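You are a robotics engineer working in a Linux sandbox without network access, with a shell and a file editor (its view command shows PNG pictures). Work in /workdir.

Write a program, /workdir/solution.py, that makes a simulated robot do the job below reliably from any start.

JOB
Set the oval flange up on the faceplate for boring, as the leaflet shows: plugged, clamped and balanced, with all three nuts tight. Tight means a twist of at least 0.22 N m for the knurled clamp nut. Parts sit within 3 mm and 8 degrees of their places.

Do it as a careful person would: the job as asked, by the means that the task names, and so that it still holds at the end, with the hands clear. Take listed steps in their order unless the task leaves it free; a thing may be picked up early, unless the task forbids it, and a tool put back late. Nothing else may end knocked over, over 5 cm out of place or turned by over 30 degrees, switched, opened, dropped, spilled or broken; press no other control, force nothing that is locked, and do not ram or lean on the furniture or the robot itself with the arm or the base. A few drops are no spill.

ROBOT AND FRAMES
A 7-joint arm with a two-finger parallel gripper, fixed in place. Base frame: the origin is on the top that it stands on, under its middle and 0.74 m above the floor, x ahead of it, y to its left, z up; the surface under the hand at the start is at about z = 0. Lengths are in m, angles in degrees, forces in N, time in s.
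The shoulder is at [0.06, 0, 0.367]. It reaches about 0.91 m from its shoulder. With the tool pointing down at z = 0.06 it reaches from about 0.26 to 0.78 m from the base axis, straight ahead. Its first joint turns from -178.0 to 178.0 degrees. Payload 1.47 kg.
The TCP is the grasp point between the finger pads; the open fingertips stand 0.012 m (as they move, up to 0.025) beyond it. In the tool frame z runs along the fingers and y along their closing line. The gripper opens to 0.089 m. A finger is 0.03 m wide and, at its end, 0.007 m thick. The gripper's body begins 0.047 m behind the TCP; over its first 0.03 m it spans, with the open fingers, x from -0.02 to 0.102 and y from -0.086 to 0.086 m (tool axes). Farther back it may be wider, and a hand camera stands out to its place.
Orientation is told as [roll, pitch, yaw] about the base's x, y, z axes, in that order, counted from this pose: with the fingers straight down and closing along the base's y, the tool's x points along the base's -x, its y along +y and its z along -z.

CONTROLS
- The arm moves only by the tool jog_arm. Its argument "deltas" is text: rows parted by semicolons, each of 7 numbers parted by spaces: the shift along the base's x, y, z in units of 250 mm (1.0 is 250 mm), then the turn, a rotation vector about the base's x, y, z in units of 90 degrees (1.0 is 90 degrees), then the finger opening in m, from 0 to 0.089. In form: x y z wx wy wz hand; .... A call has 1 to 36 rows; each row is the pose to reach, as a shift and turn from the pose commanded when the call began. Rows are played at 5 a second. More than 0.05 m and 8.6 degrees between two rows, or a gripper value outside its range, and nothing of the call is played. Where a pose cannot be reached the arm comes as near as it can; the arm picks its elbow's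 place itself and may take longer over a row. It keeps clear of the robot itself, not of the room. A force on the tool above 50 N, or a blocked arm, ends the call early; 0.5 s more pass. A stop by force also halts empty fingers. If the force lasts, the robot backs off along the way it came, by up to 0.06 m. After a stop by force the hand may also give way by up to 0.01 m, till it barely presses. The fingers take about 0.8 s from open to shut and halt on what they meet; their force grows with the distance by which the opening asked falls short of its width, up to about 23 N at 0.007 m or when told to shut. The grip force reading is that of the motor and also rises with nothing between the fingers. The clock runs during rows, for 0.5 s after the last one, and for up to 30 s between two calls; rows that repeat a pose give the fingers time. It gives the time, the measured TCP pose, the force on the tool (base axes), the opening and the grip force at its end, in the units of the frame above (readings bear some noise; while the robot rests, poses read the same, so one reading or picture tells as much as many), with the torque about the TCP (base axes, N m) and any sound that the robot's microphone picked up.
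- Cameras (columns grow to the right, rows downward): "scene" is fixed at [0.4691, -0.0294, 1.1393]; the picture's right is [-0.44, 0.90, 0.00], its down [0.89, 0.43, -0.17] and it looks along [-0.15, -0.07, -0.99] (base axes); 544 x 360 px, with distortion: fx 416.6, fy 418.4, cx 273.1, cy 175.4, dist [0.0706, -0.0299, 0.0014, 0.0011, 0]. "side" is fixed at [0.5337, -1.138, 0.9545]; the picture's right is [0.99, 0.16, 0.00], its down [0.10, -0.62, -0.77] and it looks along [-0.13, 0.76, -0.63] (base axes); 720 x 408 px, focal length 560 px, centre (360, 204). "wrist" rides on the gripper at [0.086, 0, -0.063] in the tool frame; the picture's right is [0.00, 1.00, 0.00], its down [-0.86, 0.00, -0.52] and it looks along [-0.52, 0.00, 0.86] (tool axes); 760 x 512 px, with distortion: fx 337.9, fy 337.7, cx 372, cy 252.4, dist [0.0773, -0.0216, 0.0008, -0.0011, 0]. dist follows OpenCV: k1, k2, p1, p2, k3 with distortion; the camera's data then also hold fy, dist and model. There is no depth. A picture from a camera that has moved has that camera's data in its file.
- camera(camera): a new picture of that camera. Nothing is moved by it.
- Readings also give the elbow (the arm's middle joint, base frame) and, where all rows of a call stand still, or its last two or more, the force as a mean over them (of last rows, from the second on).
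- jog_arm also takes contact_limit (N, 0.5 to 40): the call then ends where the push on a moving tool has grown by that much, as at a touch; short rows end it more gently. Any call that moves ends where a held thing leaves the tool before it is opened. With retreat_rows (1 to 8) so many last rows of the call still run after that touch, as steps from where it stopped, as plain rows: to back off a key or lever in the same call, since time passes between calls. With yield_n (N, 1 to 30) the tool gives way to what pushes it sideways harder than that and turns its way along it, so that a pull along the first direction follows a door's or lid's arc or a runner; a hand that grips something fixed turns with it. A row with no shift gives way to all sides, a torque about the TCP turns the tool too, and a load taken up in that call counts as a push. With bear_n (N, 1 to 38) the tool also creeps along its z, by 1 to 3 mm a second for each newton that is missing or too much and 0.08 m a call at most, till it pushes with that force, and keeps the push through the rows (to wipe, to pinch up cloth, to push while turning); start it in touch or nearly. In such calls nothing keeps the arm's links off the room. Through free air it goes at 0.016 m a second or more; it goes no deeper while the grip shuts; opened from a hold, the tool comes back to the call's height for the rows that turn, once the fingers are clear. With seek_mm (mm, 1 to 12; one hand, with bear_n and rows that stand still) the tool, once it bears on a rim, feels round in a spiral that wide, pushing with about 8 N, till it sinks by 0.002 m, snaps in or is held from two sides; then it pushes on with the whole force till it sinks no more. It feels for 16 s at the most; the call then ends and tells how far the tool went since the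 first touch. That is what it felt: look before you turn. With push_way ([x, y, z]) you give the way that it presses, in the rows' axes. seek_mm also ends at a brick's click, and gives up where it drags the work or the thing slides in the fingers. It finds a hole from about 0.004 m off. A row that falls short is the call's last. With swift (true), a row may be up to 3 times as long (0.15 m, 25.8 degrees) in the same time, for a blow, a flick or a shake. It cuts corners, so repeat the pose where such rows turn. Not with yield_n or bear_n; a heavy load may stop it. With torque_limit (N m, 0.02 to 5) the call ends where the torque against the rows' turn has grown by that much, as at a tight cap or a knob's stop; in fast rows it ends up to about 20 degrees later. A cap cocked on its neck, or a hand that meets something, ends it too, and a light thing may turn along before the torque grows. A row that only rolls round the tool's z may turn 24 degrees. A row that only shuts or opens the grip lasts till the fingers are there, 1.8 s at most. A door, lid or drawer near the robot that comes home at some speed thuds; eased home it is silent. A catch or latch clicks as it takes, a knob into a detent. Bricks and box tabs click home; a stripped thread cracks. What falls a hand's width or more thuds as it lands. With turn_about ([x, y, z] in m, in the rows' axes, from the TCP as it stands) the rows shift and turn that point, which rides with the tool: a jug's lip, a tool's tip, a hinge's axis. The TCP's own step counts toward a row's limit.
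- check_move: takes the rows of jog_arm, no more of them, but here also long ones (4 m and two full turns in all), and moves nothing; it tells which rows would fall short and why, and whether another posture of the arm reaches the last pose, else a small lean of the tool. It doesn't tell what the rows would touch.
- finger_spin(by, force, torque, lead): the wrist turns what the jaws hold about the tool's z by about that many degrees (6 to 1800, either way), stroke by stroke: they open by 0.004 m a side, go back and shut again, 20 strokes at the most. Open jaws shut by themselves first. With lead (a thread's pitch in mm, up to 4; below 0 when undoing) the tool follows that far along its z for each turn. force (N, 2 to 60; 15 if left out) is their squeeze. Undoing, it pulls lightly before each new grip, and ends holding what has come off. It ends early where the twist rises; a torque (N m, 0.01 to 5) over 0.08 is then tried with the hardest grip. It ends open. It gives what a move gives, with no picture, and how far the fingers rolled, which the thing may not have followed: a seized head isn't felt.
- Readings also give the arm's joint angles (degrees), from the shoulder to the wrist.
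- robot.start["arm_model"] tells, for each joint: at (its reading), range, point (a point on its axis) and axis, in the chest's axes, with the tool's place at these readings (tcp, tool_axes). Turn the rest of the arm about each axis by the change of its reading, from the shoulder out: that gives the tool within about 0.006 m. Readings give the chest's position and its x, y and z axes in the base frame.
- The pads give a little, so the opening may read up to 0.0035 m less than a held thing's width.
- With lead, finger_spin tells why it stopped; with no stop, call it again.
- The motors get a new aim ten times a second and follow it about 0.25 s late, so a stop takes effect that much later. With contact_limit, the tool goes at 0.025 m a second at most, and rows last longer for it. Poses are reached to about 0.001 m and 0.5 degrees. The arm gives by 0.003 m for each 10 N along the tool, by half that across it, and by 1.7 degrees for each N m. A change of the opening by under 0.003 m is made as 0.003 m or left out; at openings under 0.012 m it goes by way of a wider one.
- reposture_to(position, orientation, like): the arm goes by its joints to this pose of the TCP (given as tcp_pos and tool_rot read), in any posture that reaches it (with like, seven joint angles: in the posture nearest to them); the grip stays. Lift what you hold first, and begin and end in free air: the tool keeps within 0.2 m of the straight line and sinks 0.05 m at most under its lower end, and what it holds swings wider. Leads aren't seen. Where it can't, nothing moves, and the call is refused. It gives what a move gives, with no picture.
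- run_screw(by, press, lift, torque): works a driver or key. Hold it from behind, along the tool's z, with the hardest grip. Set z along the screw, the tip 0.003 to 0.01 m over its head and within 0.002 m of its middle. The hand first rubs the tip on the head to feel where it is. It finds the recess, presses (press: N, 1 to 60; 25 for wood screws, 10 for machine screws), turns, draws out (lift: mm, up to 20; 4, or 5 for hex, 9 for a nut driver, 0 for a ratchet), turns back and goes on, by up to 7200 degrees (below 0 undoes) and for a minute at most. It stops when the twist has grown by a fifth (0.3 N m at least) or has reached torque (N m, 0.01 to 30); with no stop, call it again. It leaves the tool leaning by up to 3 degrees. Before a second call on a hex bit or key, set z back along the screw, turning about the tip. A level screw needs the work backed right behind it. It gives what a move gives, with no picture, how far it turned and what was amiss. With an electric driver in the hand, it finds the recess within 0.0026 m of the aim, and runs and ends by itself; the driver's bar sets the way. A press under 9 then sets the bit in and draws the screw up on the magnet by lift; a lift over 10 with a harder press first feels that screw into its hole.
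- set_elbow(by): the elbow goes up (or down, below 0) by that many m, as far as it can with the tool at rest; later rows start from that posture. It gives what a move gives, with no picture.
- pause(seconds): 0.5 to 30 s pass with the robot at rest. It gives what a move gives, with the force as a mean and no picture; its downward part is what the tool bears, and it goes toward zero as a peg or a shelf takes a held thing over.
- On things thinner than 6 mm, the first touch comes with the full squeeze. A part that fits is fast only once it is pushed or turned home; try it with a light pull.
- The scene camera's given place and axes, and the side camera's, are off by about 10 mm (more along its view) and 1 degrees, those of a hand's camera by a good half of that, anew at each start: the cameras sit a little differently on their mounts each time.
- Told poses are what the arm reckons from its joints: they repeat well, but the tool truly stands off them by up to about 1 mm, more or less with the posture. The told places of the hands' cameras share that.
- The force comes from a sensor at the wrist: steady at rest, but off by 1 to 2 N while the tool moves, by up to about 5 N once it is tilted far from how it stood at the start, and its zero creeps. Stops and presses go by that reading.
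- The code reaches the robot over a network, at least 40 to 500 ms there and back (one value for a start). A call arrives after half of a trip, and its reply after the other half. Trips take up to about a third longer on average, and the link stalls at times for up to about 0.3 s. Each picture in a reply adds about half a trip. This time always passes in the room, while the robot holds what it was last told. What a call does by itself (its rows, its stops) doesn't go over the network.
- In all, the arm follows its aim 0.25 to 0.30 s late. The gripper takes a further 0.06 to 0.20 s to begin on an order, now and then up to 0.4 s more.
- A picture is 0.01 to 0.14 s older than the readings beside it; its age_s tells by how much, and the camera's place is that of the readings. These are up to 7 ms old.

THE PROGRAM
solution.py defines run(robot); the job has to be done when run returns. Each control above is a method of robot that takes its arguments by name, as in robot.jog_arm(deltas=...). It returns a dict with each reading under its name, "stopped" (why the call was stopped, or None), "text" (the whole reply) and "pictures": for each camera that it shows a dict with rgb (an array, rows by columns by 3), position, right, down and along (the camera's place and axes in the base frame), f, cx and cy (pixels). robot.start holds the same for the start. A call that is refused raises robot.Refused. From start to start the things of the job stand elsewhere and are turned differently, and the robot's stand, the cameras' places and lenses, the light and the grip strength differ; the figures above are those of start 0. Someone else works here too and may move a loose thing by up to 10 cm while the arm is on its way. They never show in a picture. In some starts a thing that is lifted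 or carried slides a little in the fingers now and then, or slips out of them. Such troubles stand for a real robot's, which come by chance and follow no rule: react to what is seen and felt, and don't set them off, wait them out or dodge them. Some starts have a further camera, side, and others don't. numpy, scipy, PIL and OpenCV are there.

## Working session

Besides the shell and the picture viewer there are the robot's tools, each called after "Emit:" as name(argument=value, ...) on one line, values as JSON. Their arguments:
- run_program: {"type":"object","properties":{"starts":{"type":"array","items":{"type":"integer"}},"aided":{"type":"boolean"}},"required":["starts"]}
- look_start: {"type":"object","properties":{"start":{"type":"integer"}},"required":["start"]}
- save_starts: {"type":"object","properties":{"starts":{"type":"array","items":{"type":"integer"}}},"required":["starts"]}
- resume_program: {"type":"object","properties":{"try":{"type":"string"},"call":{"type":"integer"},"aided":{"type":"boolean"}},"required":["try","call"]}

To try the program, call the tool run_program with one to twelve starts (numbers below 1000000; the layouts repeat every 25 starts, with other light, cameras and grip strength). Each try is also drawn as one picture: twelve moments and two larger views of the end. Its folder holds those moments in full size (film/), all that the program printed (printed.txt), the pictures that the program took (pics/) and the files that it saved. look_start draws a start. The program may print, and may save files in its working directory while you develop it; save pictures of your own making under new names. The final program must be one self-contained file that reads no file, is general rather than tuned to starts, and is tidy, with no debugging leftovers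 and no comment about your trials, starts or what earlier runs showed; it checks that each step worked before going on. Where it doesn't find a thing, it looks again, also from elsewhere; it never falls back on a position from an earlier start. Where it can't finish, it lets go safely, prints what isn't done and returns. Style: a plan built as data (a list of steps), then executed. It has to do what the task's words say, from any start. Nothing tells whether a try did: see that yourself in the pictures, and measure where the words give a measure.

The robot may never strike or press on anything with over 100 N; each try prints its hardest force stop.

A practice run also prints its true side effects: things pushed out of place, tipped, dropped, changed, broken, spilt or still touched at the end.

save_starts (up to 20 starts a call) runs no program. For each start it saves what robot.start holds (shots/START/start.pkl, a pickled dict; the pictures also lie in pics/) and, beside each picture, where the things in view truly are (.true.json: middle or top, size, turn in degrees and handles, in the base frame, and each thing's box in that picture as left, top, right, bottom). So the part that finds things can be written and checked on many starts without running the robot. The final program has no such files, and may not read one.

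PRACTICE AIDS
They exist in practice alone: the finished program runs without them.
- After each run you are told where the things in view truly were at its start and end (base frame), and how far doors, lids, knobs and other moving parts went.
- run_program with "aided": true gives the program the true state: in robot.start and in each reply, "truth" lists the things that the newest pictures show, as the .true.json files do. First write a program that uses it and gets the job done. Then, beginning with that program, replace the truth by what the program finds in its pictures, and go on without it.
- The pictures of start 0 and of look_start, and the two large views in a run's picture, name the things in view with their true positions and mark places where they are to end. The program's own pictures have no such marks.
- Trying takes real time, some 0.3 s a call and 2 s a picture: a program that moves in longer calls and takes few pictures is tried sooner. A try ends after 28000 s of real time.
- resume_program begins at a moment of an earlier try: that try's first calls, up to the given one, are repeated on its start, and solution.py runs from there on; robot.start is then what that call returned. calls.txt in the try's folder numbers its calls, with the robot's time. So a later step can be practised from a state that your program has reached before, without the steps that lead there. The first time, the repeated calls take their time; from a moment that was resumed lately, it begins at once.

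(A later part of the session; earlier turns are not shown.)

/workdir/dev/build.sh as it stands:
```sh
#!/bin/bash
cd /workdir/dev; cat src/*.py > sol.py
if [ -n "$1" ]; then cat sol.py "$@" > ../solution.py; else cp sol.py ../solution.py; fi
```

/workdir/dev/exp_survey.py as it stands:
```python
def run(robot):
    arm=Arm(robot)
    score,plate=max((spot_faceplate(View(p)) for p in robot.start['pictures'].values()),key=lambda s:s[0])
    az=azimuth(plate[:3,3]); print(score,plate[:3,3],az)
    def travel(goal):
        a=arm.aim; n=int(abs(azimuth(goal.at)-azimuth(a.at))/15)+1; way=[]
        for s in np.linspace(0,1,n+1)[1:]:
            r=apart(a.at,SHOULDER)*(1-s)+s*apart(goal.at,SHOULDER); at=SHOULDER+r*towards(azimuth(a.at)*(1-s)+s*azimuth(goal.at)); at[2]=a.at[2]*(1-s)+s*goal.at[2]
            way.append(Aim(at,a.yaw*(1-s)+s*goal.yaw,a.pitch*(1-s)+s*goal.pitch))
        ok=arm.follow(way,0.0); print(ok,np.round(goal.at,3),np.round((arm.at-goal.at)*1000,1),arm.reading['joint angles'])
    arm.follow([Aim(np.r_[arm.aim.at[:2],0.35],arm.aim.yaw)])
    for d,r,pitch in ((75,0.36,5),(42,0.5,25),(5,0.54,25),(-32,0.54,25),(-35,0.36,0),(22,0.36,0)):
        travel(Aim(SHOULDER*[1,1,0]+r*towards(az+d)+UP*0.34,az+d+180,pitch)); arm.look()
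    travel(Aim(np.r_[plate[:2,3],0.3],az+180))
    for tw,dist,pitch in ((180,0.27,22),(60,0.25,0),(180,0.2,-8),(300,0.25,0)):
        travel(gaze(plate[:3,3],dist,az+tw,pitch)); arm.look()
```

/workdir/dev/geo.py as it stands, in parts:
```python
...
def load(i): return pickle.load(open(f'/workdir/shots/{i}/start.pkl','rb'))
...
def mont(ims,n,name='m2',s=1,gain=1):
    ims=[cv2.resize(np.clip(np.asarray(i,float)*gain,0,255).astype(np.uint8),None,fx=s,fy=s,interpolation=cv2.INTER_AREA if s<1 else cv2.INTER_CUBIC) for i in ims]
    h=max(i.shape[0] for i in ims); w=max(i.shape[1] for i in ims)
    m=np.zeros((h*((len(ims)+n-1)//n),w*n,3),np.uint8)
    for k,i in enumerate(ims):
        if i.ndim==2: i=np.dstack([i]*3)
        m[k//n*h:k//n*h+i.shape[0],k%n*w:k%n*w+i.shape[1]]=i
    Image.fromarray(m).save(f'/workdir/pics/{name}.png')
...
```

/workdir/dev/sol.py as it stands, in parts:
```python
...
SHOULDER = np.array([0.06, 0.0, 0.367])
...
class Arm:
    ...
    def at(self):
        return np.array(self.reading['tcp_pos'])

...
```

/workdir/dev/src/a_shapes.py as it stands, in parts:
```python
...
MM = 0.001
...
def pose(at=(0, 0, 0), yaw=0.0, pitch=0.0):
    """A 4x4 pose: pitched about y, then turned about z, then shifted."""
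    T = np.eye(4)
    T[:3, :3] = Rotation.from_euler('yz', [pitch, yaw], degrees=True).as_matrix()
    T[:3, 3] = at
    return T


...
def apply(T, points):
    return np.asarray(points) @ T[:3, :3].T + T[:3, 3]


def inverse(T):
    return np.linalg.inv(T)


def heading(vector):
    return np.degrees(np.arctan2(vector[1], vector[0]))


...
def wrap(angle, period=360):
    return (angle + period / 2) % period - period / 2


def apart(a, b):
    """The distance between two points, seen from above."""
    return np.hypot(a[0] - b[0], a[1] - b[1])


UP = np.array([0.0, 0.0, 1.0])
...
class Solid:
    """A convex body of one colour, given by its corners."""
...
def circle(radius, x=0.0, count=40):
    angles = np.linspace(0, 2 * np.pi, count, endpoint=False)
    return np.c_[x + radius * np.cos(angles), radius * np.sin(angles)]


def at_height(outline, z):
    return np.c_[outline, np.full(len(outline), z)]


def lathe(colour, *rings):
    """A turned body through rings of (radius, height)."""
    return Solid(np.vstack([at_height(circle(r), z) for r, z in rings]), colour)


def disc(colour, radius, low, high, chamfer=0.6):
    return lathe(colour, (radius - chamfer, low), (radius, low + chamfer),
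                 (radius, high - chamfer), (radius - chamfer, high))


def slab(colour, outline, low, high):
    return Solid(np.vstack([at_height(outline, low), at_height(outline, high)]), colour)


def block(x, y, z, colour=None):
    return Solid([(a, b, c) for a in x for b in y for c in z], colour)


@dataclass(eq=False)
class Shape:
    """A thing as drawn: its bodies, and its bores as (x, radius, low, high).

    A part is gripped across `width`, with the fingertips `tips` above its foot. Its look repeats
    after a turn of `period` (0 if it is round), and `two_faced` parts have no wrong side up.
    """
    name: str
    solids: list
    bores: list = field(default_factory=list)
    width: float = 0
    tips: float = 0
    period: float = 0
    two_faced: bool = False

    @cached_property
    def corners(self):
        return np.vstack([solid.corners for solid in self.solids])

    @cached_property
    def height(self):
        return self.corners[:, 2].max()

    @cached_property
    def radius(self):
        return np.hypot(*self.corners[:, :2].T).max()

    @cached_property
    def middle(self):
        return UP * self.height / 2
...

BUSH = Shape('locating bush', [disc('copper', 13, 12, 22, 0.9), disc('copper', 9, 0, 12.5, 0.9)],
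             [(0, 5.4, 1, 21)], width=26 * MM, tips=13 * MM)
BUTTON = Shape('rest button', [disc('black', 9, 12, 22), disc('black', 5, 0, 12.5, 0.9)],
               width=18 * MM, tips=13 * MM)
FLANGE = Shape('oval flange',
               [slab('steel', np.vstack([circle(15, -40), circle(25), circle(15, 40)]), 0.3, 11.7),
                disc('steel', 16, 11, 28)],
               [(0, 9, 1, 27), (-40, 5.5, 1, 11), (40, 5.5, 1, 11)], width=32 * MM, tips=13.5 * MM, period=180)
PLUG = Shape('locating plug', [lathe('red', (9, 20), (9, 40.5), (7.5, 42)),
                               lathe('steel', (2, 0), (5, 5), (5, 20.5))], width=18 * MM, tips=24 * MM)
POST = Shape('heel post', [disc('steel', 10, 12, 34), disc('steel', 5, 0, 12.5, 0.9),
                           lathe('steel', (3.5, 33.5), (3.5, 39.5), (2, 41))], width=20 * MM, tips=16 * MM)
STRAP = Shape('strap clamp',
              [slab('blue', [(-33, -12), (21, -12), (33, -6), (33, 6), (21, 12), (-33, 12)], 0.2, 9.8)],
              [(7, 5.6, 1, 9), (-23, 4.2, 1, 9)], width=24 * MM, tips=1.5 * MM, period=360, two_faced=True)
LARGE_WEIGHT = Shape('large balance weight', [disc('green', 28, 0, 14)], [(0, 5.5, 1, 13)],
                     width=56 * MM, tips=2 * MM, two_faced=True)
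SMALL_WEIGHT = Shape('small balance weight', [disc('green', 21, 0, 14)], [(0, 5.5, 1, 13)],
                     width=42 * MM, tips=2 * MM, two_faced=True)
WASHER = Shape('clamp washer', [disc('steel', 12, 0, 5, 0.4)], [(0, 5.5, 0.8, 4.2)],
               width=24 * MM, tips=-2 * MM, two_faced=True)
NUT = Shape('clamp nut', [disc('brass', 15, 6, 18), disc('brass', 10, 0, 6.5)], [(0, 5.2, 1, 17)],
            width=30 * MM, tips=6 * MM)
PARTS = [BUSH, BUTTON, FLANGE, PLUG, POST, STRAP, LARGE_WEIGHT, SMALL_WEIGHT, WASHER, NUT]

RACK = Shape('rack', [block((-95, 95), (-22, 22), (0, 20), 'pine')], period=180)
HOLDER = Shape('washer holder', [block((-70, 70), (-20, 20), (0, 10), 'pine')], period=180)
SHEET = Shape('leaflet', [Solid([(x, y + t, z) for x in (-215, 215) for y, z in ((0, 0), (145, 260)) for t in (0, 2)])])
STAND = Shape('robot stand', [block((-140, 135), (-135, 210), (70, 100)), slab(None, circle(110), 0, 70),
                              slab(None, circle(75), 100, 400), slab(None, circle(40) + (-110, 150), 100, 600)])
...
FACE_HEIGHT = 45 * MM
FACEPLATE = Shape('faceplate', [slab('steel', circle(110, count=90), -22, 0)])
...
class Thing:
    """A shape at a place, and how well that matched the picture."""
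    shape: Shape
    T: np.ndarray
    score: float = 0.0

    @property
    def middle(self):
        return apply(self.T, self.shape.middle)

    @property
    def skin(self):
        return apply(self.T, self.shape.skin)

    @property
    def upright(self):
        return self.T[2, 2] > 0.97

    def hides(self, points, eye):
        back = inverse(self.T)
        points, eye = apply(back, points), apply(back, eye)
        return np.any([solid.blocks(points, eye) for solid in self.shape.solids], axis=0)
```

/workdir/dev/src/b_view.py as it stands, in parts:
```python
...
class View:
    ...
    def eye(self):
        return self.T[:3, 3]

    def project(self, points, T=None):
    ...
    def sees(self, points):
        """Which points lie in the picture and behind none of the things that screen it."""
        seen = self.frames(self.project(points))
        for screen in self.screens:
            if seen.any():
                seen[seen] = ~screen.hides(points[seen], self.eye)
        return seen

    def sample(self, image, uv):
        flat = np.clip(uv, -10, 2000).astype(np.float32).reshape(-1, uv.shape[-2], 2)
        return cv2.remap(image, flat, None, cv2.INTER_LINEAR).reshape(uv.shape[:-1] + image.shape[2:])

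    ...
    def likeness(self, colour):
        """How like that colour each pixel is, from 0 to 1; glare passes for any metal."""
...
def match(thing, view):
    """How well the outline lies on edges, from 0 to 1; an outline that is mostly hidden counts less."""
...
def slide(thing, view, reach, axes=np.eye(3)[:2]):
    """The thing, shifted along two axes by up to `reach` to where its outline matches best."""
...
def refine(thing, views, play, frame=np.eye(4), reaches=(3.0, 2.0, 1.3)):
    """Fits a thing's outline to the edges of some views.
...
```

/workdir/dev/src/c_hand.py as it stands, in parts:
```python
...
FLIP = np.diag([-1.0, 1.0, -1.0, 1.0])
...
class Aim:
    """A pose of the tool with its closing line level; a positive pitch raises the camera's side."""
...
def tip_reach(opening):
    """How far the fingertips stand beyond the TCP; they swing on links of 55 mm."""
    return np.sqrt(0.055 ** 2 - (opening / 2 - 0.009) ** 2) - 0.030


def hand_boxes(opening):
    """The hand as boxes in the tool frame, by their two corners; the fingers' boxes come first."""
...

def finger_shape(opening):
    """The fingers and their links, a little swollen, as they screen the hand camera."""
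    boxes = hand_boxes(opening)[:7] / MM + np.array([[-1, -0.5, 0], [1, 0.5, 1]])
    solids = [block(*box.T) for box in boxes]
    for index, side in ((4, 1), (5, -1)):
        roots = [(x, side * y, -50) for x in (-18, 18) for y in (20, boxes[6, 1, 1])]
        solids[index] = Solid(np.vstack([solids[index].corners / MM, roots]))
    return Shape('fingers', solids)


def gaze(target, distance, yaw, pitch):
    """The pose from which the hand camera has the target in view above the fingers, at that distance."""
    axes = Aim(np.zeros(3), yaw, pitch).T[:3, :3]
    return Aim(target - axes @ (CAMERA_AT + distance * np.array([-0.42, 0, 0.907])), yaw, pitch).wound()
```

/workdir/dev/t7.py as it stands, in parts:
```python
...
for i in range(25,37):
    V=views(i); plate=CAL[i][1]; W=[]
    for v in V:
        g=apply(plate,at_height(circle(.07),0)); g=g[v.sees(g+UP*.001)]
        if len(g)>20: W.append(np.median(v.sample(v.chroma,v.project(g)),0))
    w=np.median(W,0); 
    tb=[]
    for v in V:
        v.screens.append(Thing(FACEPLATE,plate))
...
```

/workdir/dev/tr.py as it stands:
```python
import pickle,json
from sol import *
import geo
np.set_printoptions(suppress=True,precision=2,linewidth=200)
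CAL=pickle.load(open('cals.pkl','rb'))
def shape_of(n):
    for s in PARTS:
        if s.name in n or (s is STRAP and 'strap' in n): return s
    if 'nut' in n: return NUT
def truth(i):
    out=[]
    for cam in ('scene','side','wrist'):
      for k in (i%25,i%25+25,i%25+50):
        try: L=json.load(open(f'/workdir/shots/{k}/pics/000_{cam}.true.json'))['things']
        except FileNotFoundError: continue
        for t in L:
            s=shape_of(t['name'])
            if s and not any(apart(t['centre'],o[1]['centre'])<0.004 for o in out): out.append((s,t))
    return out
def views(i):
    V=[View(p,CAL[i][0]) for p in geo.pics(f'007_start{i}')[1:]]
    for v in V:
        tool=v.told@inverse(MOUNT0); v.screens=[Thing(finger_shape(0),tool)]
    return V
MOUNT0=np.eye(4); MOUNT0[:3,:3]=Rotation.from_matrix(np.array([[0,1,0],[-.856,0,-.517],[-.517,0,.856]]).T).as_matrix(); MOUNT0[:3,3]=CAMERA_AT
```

View /workdir/pics/m2.png

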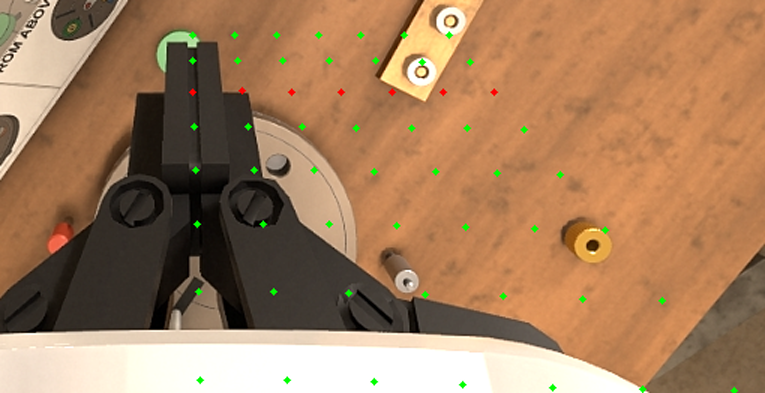

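```bash
cd /workdir/dev; python - <<'E'
s=open('src/a_shapes.py').read()
s=s.replace("SHEET = Shape('leaflet', [Solid([(x, y + t, z) for x in (-215, 215) for y, z in ((0, 0), (145, 260)) for t in (0, 2)])])",
"SHEET = Shape('leaflet', [Solid([(x, y, z) for x in (-210, 210) for y, z in ((0, 1), (2, 1), (153, 258), (155, 258))])])\nPROP = Shape('leaflet prop', [Solid([(x, y, z) for x in (-175, 175) for y, z in ((4, 0), (200, 0), (150, 240))])])")
open('src/a_shapes.py','w').write(s)
s=open('src/c_hand.py').read()
i=s.index('def finger_shape'); j=s.index('def gaze')
s=s[:i]+'''def finger_shape(opening):
    """The fingers, their links and the gripper's body, a little swollen, as they screen the hand camera."""
    inner, tip = opening / 2 / MM, tip_reach(opening) / MM
    solids = [block(*box.T) for box in hand_boxes(opening)[[0, 1, 2, 3, 6]] / MM + [[-1, -0.5, 0], [1, 0.5, 1.5]]]
    link = [(inner, tip - 42), (inner + 14, tip - 42), (0.5 * inner + 40, -47), (5, -47)]
    return Shape('fingers', solids + [Solid([(x, side * y, z) for x in (-18, 18) for y, z in link]) for side in (1, -1)])


'''+s[j:]
open('src/c_hand.py','w').write(s)
E
cat > src/b_xsearch.py <<'E'
# ---------------------------------------------------------------- finding things

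UPRIGHT, LYING, UPTURNED = 0, 90, 180


def resting(shape, stance, level, at=(0, 0), yaw=0.0):
    """The thing as it rests on that level, with its middle over `at`."""
    T = pose(yaw=yaw, pitch=stance)
    T[:2, 3] = np.array(at[:2]) - apply(T, shape.middle)[:2]
    T[2, 3] = level - apply(T, shape.corners)[:, 2].min()
    return Thing(shape, T)


def colour_match(thing, view):
    """How far the thing's main body shows its colour."""
    body = thing.shape.solids[0]
    corners = apply(thing.T, body.corners)
    rim = corners[cv2.convexHull(view.project(corners).astype(np.float32), returnPoints=False)[:, 0]]
    points = corners.mean(0) + 0.72 * (np.vstack([rim, (rim + np.roll(rim, 1, 0)) / 2]) - corners.mean(0))
    points = points[view.sees(points)]
    return float(view.sample(view.likeness(body.colour), view.project(points)).mean()) if len(points) else 0.0


def judge(thing, views):
    """The thing with its score by outline and colour; the worst third of the views is left out."""
    scores = [match(thing, view) * min(1, 0.3 + 2 * colour_match(thing, view))
              for view in views if view.sees(thing.landmarks).mean() > 0.45]
    scores = sorted(scores, reverse=True)[:len(scores) - len(scores) // 3]
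    return Thing(thing.shape, thing.T, float(np.mean(scores)) if scores else 0.0)


def settle(thing, views, lean=0.01):
    """Fits a thing that rests on something level to the views that show it, and judges it."""
    views = [view for view in views if view.sees(thing.landmarks).mean() > 0.45]
    play = (3, 3, 0.7, lean, lean, 5 if thing.shape.period or not thing.standing else 0.01)
    return judge(refine(thing, views, play), views) if views else Thing(thing.shape, thing.T)


class Search:
    """Looks for things in some views, within `reach` of a place."""

    def __init__(self, views, near, reach):
        self.views = views
        self.cell = float(np.clip(reach / 60, 1.5 * MM, 3 * MM))
        span = np.arange(-reach, reach, self.cell)
        self.xs, self.ys = near[0] + span, near[1] + span
        self.layers = {}

    def colours(self, colour, z):
        """A map of that colour at that height, as a mean over the views, and how many views show each cell."""
        z = round(z / 0.005) * 0.005
        if z not in self.layers:
            grid = np.stack(np.broadcast_arrays(self.xs[None], self.ys[:, None], z), -1)
            self.layers[z] = []
            for view in self.views:
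                seen = view.sees(grid[1::3, 1::3].reshape(-1, 3)).reshape(len(grid[1::3]), -1)
                self.layers[z].append((view.project(grid).astype(np.float32),
                                       cv2.resize(seen.astype(np.float32), grid.shape[:2]) > 0.7))
        count = sum(seen.astype(np.float32) for _, seen in self.layers[z])
        total = sum(view.sample(view.likeness(colour), uv) * seen for view, (uv, seen) in zip(self.views, self.layers[z]))
        return total / np.maximum(count, 1), count

    def guesses(self, shape, stance, level, most):
        """The places where a patch of the thing's colour and size stands out."""
        body = shape.solids[0]
        period = 360 if stance == LYING else shape.period
        flat, count = self.colours(body.colour, apply(resting(shape, stance, level).T, body.corners)[:, 2].mean())
        half = int((max(shape.radius, shape.height) + 0.012) / self.cell)
        yaws = np.arange(0, min(period, 180) or 1, np.clip(0.4 / shape.radius, 3, 15))
        responses = []
        for yaw in yaws:
            patch = np.zeros((2 * half + 1,) * 2, np.uint8)
            corners = apply(resting(shape, stance, level, yaw=yaw).T, body.corners)[:, :2] / self.cell + half
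            cv2.fillConvexPoly(patch, cv2.convexHull((16 * corners).astype(np.int32)), 1, shift=4)
            gap = cv2.distanceTransform(1 - patch, cv2.DIST_L2, 3) * self.cell
            border = (gap > 3 * MM) & (gap < 10 * MM)
            responses.append(cv2.filter2D(flat, -1, patch / patch.sum() - 0.7 * border / border.sum()))
        best = np.max(responses, axis=0)
        rows, columns = np.nonzero((best == maximum_filter(best, int(0.018 / self.cell))) & (best > 0.1) & (count > 0))
        for row, column in sorted(zip(rows, columns), key=lambda cell: -best[cell])[:most]:
            yaw = yaws[np.argmax([response[row, column] for response in responses])]
            yield [resting(shape, stance, level, (self.xs[column], self.ys[row]), yaw + turn)
                   for turn in ((0, 180) if period == 360 else (0,))]

    def snap(self, guess, reach=0.007):
        """The guess, drawn onto the edges of the nearest views and judged by all."""
        views = [view for view in self.views if view.sees(guess.landmarks).mean() > 0.45]
        views.sort(key=lambda view: np.linalg.norm(view.eye - guess.middle) * (2 - view.sees(guess.landmarks).mean()))
        return max((judge(slide(guess, view, reach), views[:4]) for view in views[:2]), key=score_of, default=guess)

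    def find(self, shape, stance, level, most):
        """Things of that shape that rest so; some may be wrong, as their scores tell."""
        snapped = [max(map(self.snap, guesses), key=score_of) for guesses in self.guesses(shape, stance, level, most)]
        return [settle(thing, self.views) for thing in snapped if thing.score > 0.2]


def score_of(thing):
    return thing.score


def distinct(things):
    """The things, best first, without those that would lie inside a better one."""
    kept = []
    for thing in sorted(things, key=score_of, reverse=True):
        if not any(thing.overlaps(other) for other in kept):
            kept.append(thing)
    return kept


def find_leaflet(views, plate):
    """The leaflet, which leans behind the faceplate."""
    guesses = [slide(Thing(SHEET, plate @ pose((x, 0.195, -FACE_HEIGHT), yaw)), view, 0.03, plate[:3, :2].T)
               for x in (-0.055, 0, 0.055) for yaw in (-2, 0, 2) for view in views]
    guesses = sorted(guesses, key=score_of, reverse=True)[:12]
    return max((refine(guess, views, (8, 8, 0.5, 0.2, 0.1, 2), plate, (8, 4, 2)) for guess in guesses[:4]), key=score_of)


E
python - <<'E'
s=open('/workdir/dev/src/a_shapes.py').read()
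s=s.replace('''    def hides(self, points, eye):
        back''','''    @property
    def standing(self):
        return abs(self.T[2, 2]) > 0.97

    @property
    def landmarks(self):
        return apply(self.T, self.shape.corners[::len(self.shape.corners) // 16 or 1])

    def holds(self, points, margin):
        """Which of the points lie within that margin of the thing's bodies, bores included."""
        points = apply(inverse(self.T), points)
        return np.any([(points @ solid.planes[:, :3].T + solid.planes[:, 3]).max(1) < margin
                       for solid in self.shape.solids], axis=0)

    def overlaps(self, other):
        return (apart(self.middle, other.middle) < self.shape.radius + other.shape.radius + 0.02
                and max(self.holds(other.skin, -MM).mean(), other.holds(self.skin, -MM).mean(),
                        apart(self.middle, other.middle) < 0.012) > 0.04)

    def hides(self, points, eye):
        back''')
open('/workdir/dev/src/a_shapes.py','w').write(s)
s=open('/workdir/dev/tr.py').read()
s=s.replace('''    return V
''','''    plate=CAL[i][1]; W=[]
    for v in V:
        g=apply(plate,at_height(circle(.07),0)); g=g[v.sees(g+UP*.001)]
        if len(g)>20: W.append(np.median(v.sample(v.chroma,v.project(g)),0))
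    for v in V: v.neutral=np.median(W,0)
    return V
''')
open('/workdir/dev/tr.py','w').write(s)
E
cat > t10.py <<'E'
from tr import *
import time,sys
N={FLANGE:1,LARGE_WEIGHT:1,SMALL_WEIGHT:1,WASHER:3,NUT:3}
OUT={}
for i in map(int,sys.argv[1:]):
    V=views(i); plate=CAL[i][1]; t0=time.time()
    L=find_leaflet(V[:7],plate); l=inverse(plate)@L.T
    for v in V: v.screens+=[Thing(FACEPLATE,plate),L,Thing(PROP,L.T),Thing(STAND,np.eye(4))]
    t1=time.time(); S=Search(V,plate[:3,3],0.62)
    F=distinct(S.find(RACK,0,0,4)+S.find(HOLDER,0,0,5)); t2=time.time()
    C=[]
    for s in PARTS: C+=S.find(s,UPRIGHT,0.02 if s is WASHER else 0,2*N.get(s,2)+3)
    C=distinct(C); T=truth(i)
    print(i,'leaf',(l[:2,3]*1000).round(),round(heading(l[:,0]),1),round(L.score,2),[(f.shape.name[:4],round(f.score,2)) for f in F],'t',np.diff([t0,t1,t2,time.time()]).round(1))
    print('   ',' | '.join(s.name.split()[-1]+' '+' '.join('%d%s'%(100*c.score,'' if any(x is s and apart(t['centre'],c.middle)<.004 for x,t in T) else '?') for c in C if c.shape is s and c.score>.25) for s in PARTS))
    print('    missed',[(s.name,t['centre']) for s,t in T if not any(c.shape is s and apart(t['centre'],c.middle)<.004 for c in C)])
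E
./build.sh exp_survey.py; python t10.py 25 26 27
```

```text
25 leaf [  9. 199.] -1.2 0.33 [('rack', 0.73), ('rack', 0.49), ('rack', 0.23)] t [0.5 2.5 5.5]
    bush 78 74 | button 81 80 | flange 80 | plug 74 74 | post 68 67 | clamp 91 90 | weight 96 | weight 94 | washer 86 85 84 | nut 92? 90? 90?
    missed []
26 leaf [  1. 197.] 0.5 0.2 [('rack', 0.77), ('rack', 0.53), ('rack', 0.26), ('rack', 0.25)] t [0.4 2.4 4.8]
    bush 89 79 | button 84 84 | flange 84 26? | plug 87 77 | post 78 75 | clamp 91 91 | weight 96 | weight 95 | washer 87 87 83 28? | nut 93? 89? 88? 28?
    missed []
27 leaf [-20. 191.] -0.3 0.3 [('rack', 0.73), ('rack', 0.56), ('wash', 0.56)] t [0.5 2.1 4.7]
    bush 83 38? | button 82 79 | flange 82 | plug 84 83 | post 69 68 | clamp 92 91 | weight 97 | weight 96 | washer 87 87 83 | nut 93? 90? 88?
    missed [('locating bush', [0.16, 0.012, 0.019])]
```

```bash
cd /workdir/dev; cat > t11.py <<'E'
from tr import *
ims=[]
for i in (25,26,27,33):
    V=views(i); plate=CAL[i][1]
    for v in V: v.screens+=[Thing(FACEPLATE,plate),Thing(STAND,np.eye(4))]
    W=[t for s,t in truth(i) if s is WASHER]
    if len(W)==3:
        c=np.mean([w['centre'] for w in W],0); d=np.subtract(W[0]['centre'],W[2]['centre']); g=resting(HOLDER,0,0,c,heading(d))
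        vs=[v for v in V if v.sees(g.landmarks).all()]
        for L in (66,68,70,72,74):
          print(i,L,[[int(100*np.mean([match(refine(resting(Shape('',[block((-L,L),(-w,w),(0,h),'pine')]),0,0,c,heading(d)),vs,(2,2,.01,.01,.01,2)),v) for v in vs])) for h in (8,10,12,14)] for w in (18,20,22)]) if i==25 else 0
    S=Search(V,plate[:3,3],0.5); f,n=S.colours('pine',0.015); ims.append(f*255)
geo.mont(ims,4,s=1.2)
E
python t11.py
```

```text
25 66 [[50, 52, 59, 56], [57, 58, 69, 69], [71, 73, 70, 59]]
25 68 [[50, 51, 56, 58], [57, 57, 67, 71], [71, 72, 68, 59]]
25 70 [[53, 54, 62, 61], [61, 62, 73, 76], [76, 78, 76, 65]]
25 72 [[50, 51, 57, 57], [59, 57, 67, 70], [73, 72, 71, 61]]
25 74 [[44, 43, 55, 54], [53, 54, 65, 67], [66, 69, 69, 58]]
```

View /workdir/pics/m2.png

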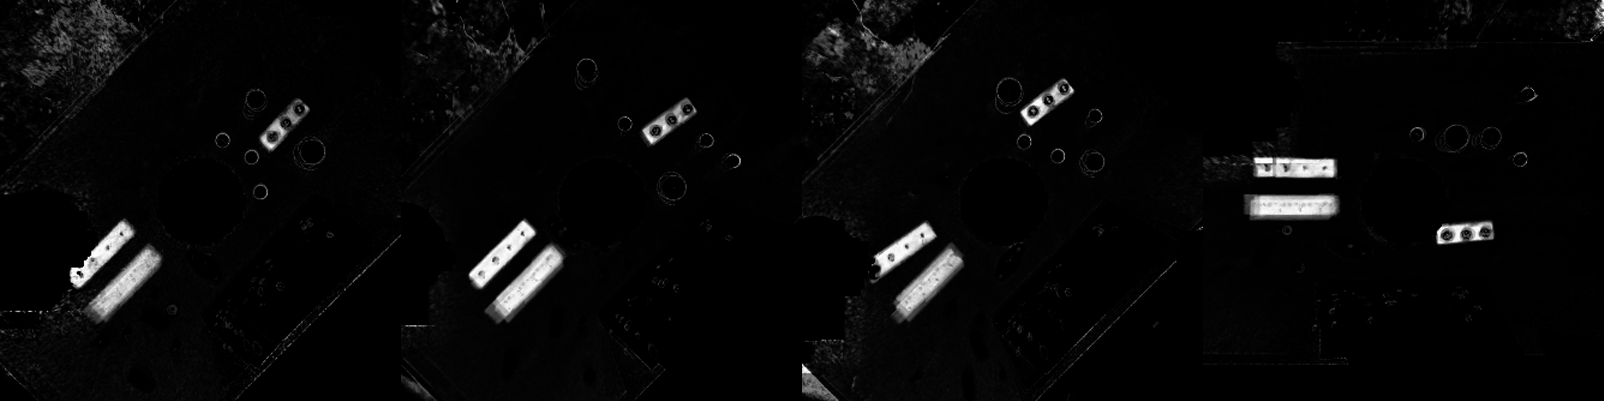

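```bash
cd /workdir/dev; cat > t12.py <<'E'
from tr import *
import itertools
for i in (26,28):
    V=views(i); plate=CAL[i][1]
    for v in V: v.screens+=[Thing(FACEPLATE,plate),Thing(STAND,np.eye(4))]
    S=Search(V,plate[:3,3],0.5)
    G=[g[0] for g in S.guesses(RACK,0,0,2)]+[g[0] for g in S.guesses(HOLDER,0,0,5) if apart(g[0].middle,SHOULDER)>.5][:1]
    for g,x in zip(G,([95,22,20],[95,22,20],[70,21,11])):
        vs=[v for v in V if v.sees(g.landmarks).mean()>.8]
        def sc(x):
            global g
            t=refine(Thing(Shape('',[block((-x[0],x[0]),(-x[1],x[1]),(0,x[2]),'pine')]),g.T),vs,(4,4,.01,.01,.01,2),reaches=(5,3,1.5)); return t.score
        for it in range(2):
            for k in (2,1,0):
                c=[[v+d*(j==k) for j,v in enumerate(x)] for d in ((-6,-3,0,3,6,9,12) if it==0 else (-2,-1,0,1,2))]
                s=[sc(y) for y in c]; x=c[int(np.argmax(s))]
        print(i,apply(inverse(plate),g.middle)*1000,x,round(max(s),2),len(vs))
E
python t12.py
```

```text
26 [-267.21  -83.7   -35.53] [95, 23, 21] 0.89 3
26 [-265.18   11.77  -35.53] [95, 23, 30] 0.84 4
28 [-271.43  -83.76  -35.  ] [95, 23, 20] 0.9 3
28 [-280.03    9.56  -35.  ] [98, 22, 29] 0.77 4
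28 [218.58 -68.33 -40.  ] [69, 21, 12] 0.9 2
```

```bash
cd /workdir/dev
python - <<'E'
s=open('src/a_shapes.py').read()
i=s.index('@dataclass(eq=False)\nclass Shape'); j=s.index('    @cached_property\n    def corners')
s=s[:i]+'''@dataclass(eq=False)
class Shape:
    """A thing as drawn: its bodies, the main one first, and its bores as (x, radius, low, high).

    A part is gripped across `width` on the band between two heights, and has a `stem` that goes
    into a hole. Its look repeats after a turn of `period` (0 if it is round), and `two_faced`
    parts have no wrong side up.
    """
    name: str
    solids: list
    bores: list = field(default_factory=list)
    width: float = 0
    band: tuple = (0, 0)
    stem: float = 0
    period: float = 0
    two_faced: bool = False

'''+s[j:]
i=s.index("BUSH = Shape"); j=s.index("PARTS = [")
s=s[:i]+'''BUSH = Shape('locating bush', [disc('copper', 13, 12, 22, 0.9), disc('copper', 9, 0, 12.5, 0.9)],
             [(0, 5.4, 1, 21)], width=26 * MM, band=(12, 22), stem=12 * MM)
BUTTON = Shape('rest button', [disc('black', 9, 12, 22), disc('black', 5, 0, 12.5, 0.9)],
               width=18 * MM, band=(12, 22), stem=12 * MM)
FLANGE = Shape('oval flange',
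               [slab('steel', np.vstack([circle(15, -40), circle(25), circle(15, 40)]), 0.3, 11.7),
                disc('steel', 16, 11, 28)],
               [(0, 9, 1, 27), (-40, 5.5, 1, 11), (40, 5.5, 1, 11)], width=32 * MM, band=(12, 28), period=180)
PLUG = Shape('locating plug', [lathe('red', (9, 20), (9, 40.5), (7.5, 42)),
                               lathe('steel', (2, 0), (5, 5), (5, 20.5))], width=18 * MM, band=(22, 41), stem=20 * MM)
POST = Shape('heel post', [disc('steel', 10, 12, 34), disc('steel', 5, 0, 12.5, 0.9),
                           lathe('steel', (3.5, 33.5), (3.5, 39.5), (2, 41))],
             width=20 * MM, band=(14, 34), stem=12 * MM)
STRAP = Shape('strap clamp',
              [slab('blue', [(-33, -12), (21, -12), (33, -6), (33, 6), (21, 12), (-33, 12)], 0.2, 9.8)],
              [(7, 5.6, 1, 9), (-23, 4.2, 1, 9)], width=24 * MM, band=(0, 10), period=360, two_faced=True)
LARGE_WEIGHT = Shape('large balance weight', [disc('green', 28, 0, 14)], [(0, 5.5, 1, 13)],
                     width=56 * MM, band=(0, 14), two_faced=True)
SMALL_WEIGHT = Shape('small balance weight', [disc('green', 21, 0, 14)], [(0, 5.5, 1, 13)],
                     width=42 * MM, band=(0, 14), two_faced=True)
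WASHER = Shape('clamp washer', [disc('steel', 12, 0, 5, 0.4)], [(0, 5.5, 0.8, 4.2)],
               width=24 * MM, band=(0, 5), two_faced=True)
NUT = Shape('clamp nut', [disc('brass', 15, 6, 18), disc('brass', 10, 0, 6.5)], [(0, 5.2, 1, 17)],
            width=30 * MM, band=(6, 18))
'''+s[j:]
i=s.index("RACK = Shape"); j=s.index("SHEET = Shape")
s=s[:i]+'''LOW_RACK = Shape('low rack', [block((-95, 95), (-22.5, 22.5), (0, 20), 'pine')], period=180)
TALL_RACK = Shape('tall rack', [block((-95, 95), (-22.5, 22.5), (0, 30), 'pine')], period=180)
HOLDER = Shape('washer holder', [block((-70, 70), (-21, 21), (0, 12), 'pine')], period=180)
PEGS = Shape('pegs', [slab(None, circle(4.5, x, 12), 12, 26) for x in (-48, 0, 48)])
PEG_SHOULDER = 20 * MM
'''+s[j:]
s=s.replace('''    def hides(self, points, eye):
        back = inverse(self.T)
''','''    def hides(self, points, eye):
        """Which of the points this thing hides from the eye."""
        rays, way = points - eye, self.middle - eye
        nearest = rays * np.clip(rays @ way / (rays * rays).sum(1), 0, 1)[:, None]
        if np.linalg.norm(nearest - way, axis=1).min() > self.shape.bulk:
            return np.zeros(len(points), bool)
        back = inverse(self.T)
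''')
s=s.replace('''    @cached_property
    def skin(self):
        spacing''','''    @cached_property
    def bulk(self):
        return np.linalg.norm(self.corners - self.middle, axis=1).max()

    @cached_property
    def skin(self):
        spacing''')
s=s.replace('''    @property
    def middle(self):
        return apply''','''    @cached_property
    def middle(self):
        return apply''')
open('src/a_shapes.py','w').write(s)
s=open('src/c_hand.py').read()
s=s.replace('''    @cached_property
    def T(self):
        return pose(self.at, self.yaw, self.pitch) @ FLIP
''','''    @staticmethod
    def of(T, near=0.0):
        """The aim nearest to a 4x4 tool pose, with its yaw counted near that one."""
        return Aim(T[:3, 3].copy(), near + wrap(heading(T[:3, 1]) - 90 - near), heading((-T[2, 2], T[2, 0])))

    @cached_property
    def T(self):
        return pose(self.at, self.yaw, self.pitch) @ FLIP

    @cached_property
    def wrist(self):
        """The middle of the arm's wrist, which is set off from the tool's axis towards the shoulder."""
        axis = self.T[:3, 2]
        back = self.at - 0.247 * axis
        side = np.cross(axis, np.cross(SHOULDER + 0.25 * UP - back, axis))
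        return back + 0.076 * side / np.linalg.norm(side)

    @cached_property
    def strain(self):
        """A cost that grows towards the limits of the arm's reach and of the wrist's turn."""
        stretch = np.linalg.norm(self.wrist - SHOULDER)
        spare = min(self.twist, 360 - self.twist) - abs(self.pitch) * abs(np.sin(np.radians(self.twist)))
        if not 0.15 < stretch < 0.642 or spare < 12 or apart(self.wrist, SHOULDER) < 0.12:
            return np.inf
        return 2 * np.exp((stretch - 0.642) / 0.015) + 2 * np.exp((0.15 - stretch) / 0.04) + 4 * np.exp(-spare / 25)
''')
open('src/c_hand.py','w').write(s)
E
python - <<'E'
import pickle,numpy as np
np.set_printoptions(suppress=True,precision=3,linewidth=200)
s=pickle.load(open('/workdir/shots/0/start.pkl','rb')); print(s.keys()); m=s['arm_model']
print(m if not isinstance(m,dict) else {k:v for k,v in m.items()})
E
```

```text
dict_keys(['stopped', 'text', 'time_s', 'tcp_pos', 'tool_rot', 'ft_force', 'torque', 'grip_width', 'gripper_force', 'joint angles', 'elbow', 'chest position', 'chest axes', 'pictures', 'arm_model'])
{'at': [-52.93, -8.35, 3.44, 129.32, 0.54, 59.08, 130.16], 'range': [[-175.0, 175.0], [-116.0, 118.0], [-175.0, 175.0], [-3.0, 181.0], [-175.0, 175.0], [-95.0, 178.0], [-175.0, 175.0]], 'point': [[0.06, 0.0, 0.0], [0.06, 0.0, 0.0], [0.0344, 0.0339, 0.2899], [0.0681, -0.0055, 0.2975], [0.2839, -0.2599, 0.1876], [0.2839, -0.2599, 0.1876], [0.3328, -0.3179, 0.0905]], 'axis': [[0.0, 0.0, 1.0], [0.7979, 0.6028, 0.0], [-0.0875, 0.1158, 0.9894], [0.7607, 0.649, -0.0087], [0.553, -0.6551, -0.5149], [0.7639, 0.6454, -0.0006], [-0.0012, 0.0005, -1.0]], 'slides': [False, False, False, False, False, False, False], 'tcp': [0.3326, -0.3178, -0.0593], 'tool_axes': [[-1.0, -0.0006, 0.0012], [-0.0006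, 1.0, 0.0005], [-0.0012, 0.0005, -1.0]]}
```

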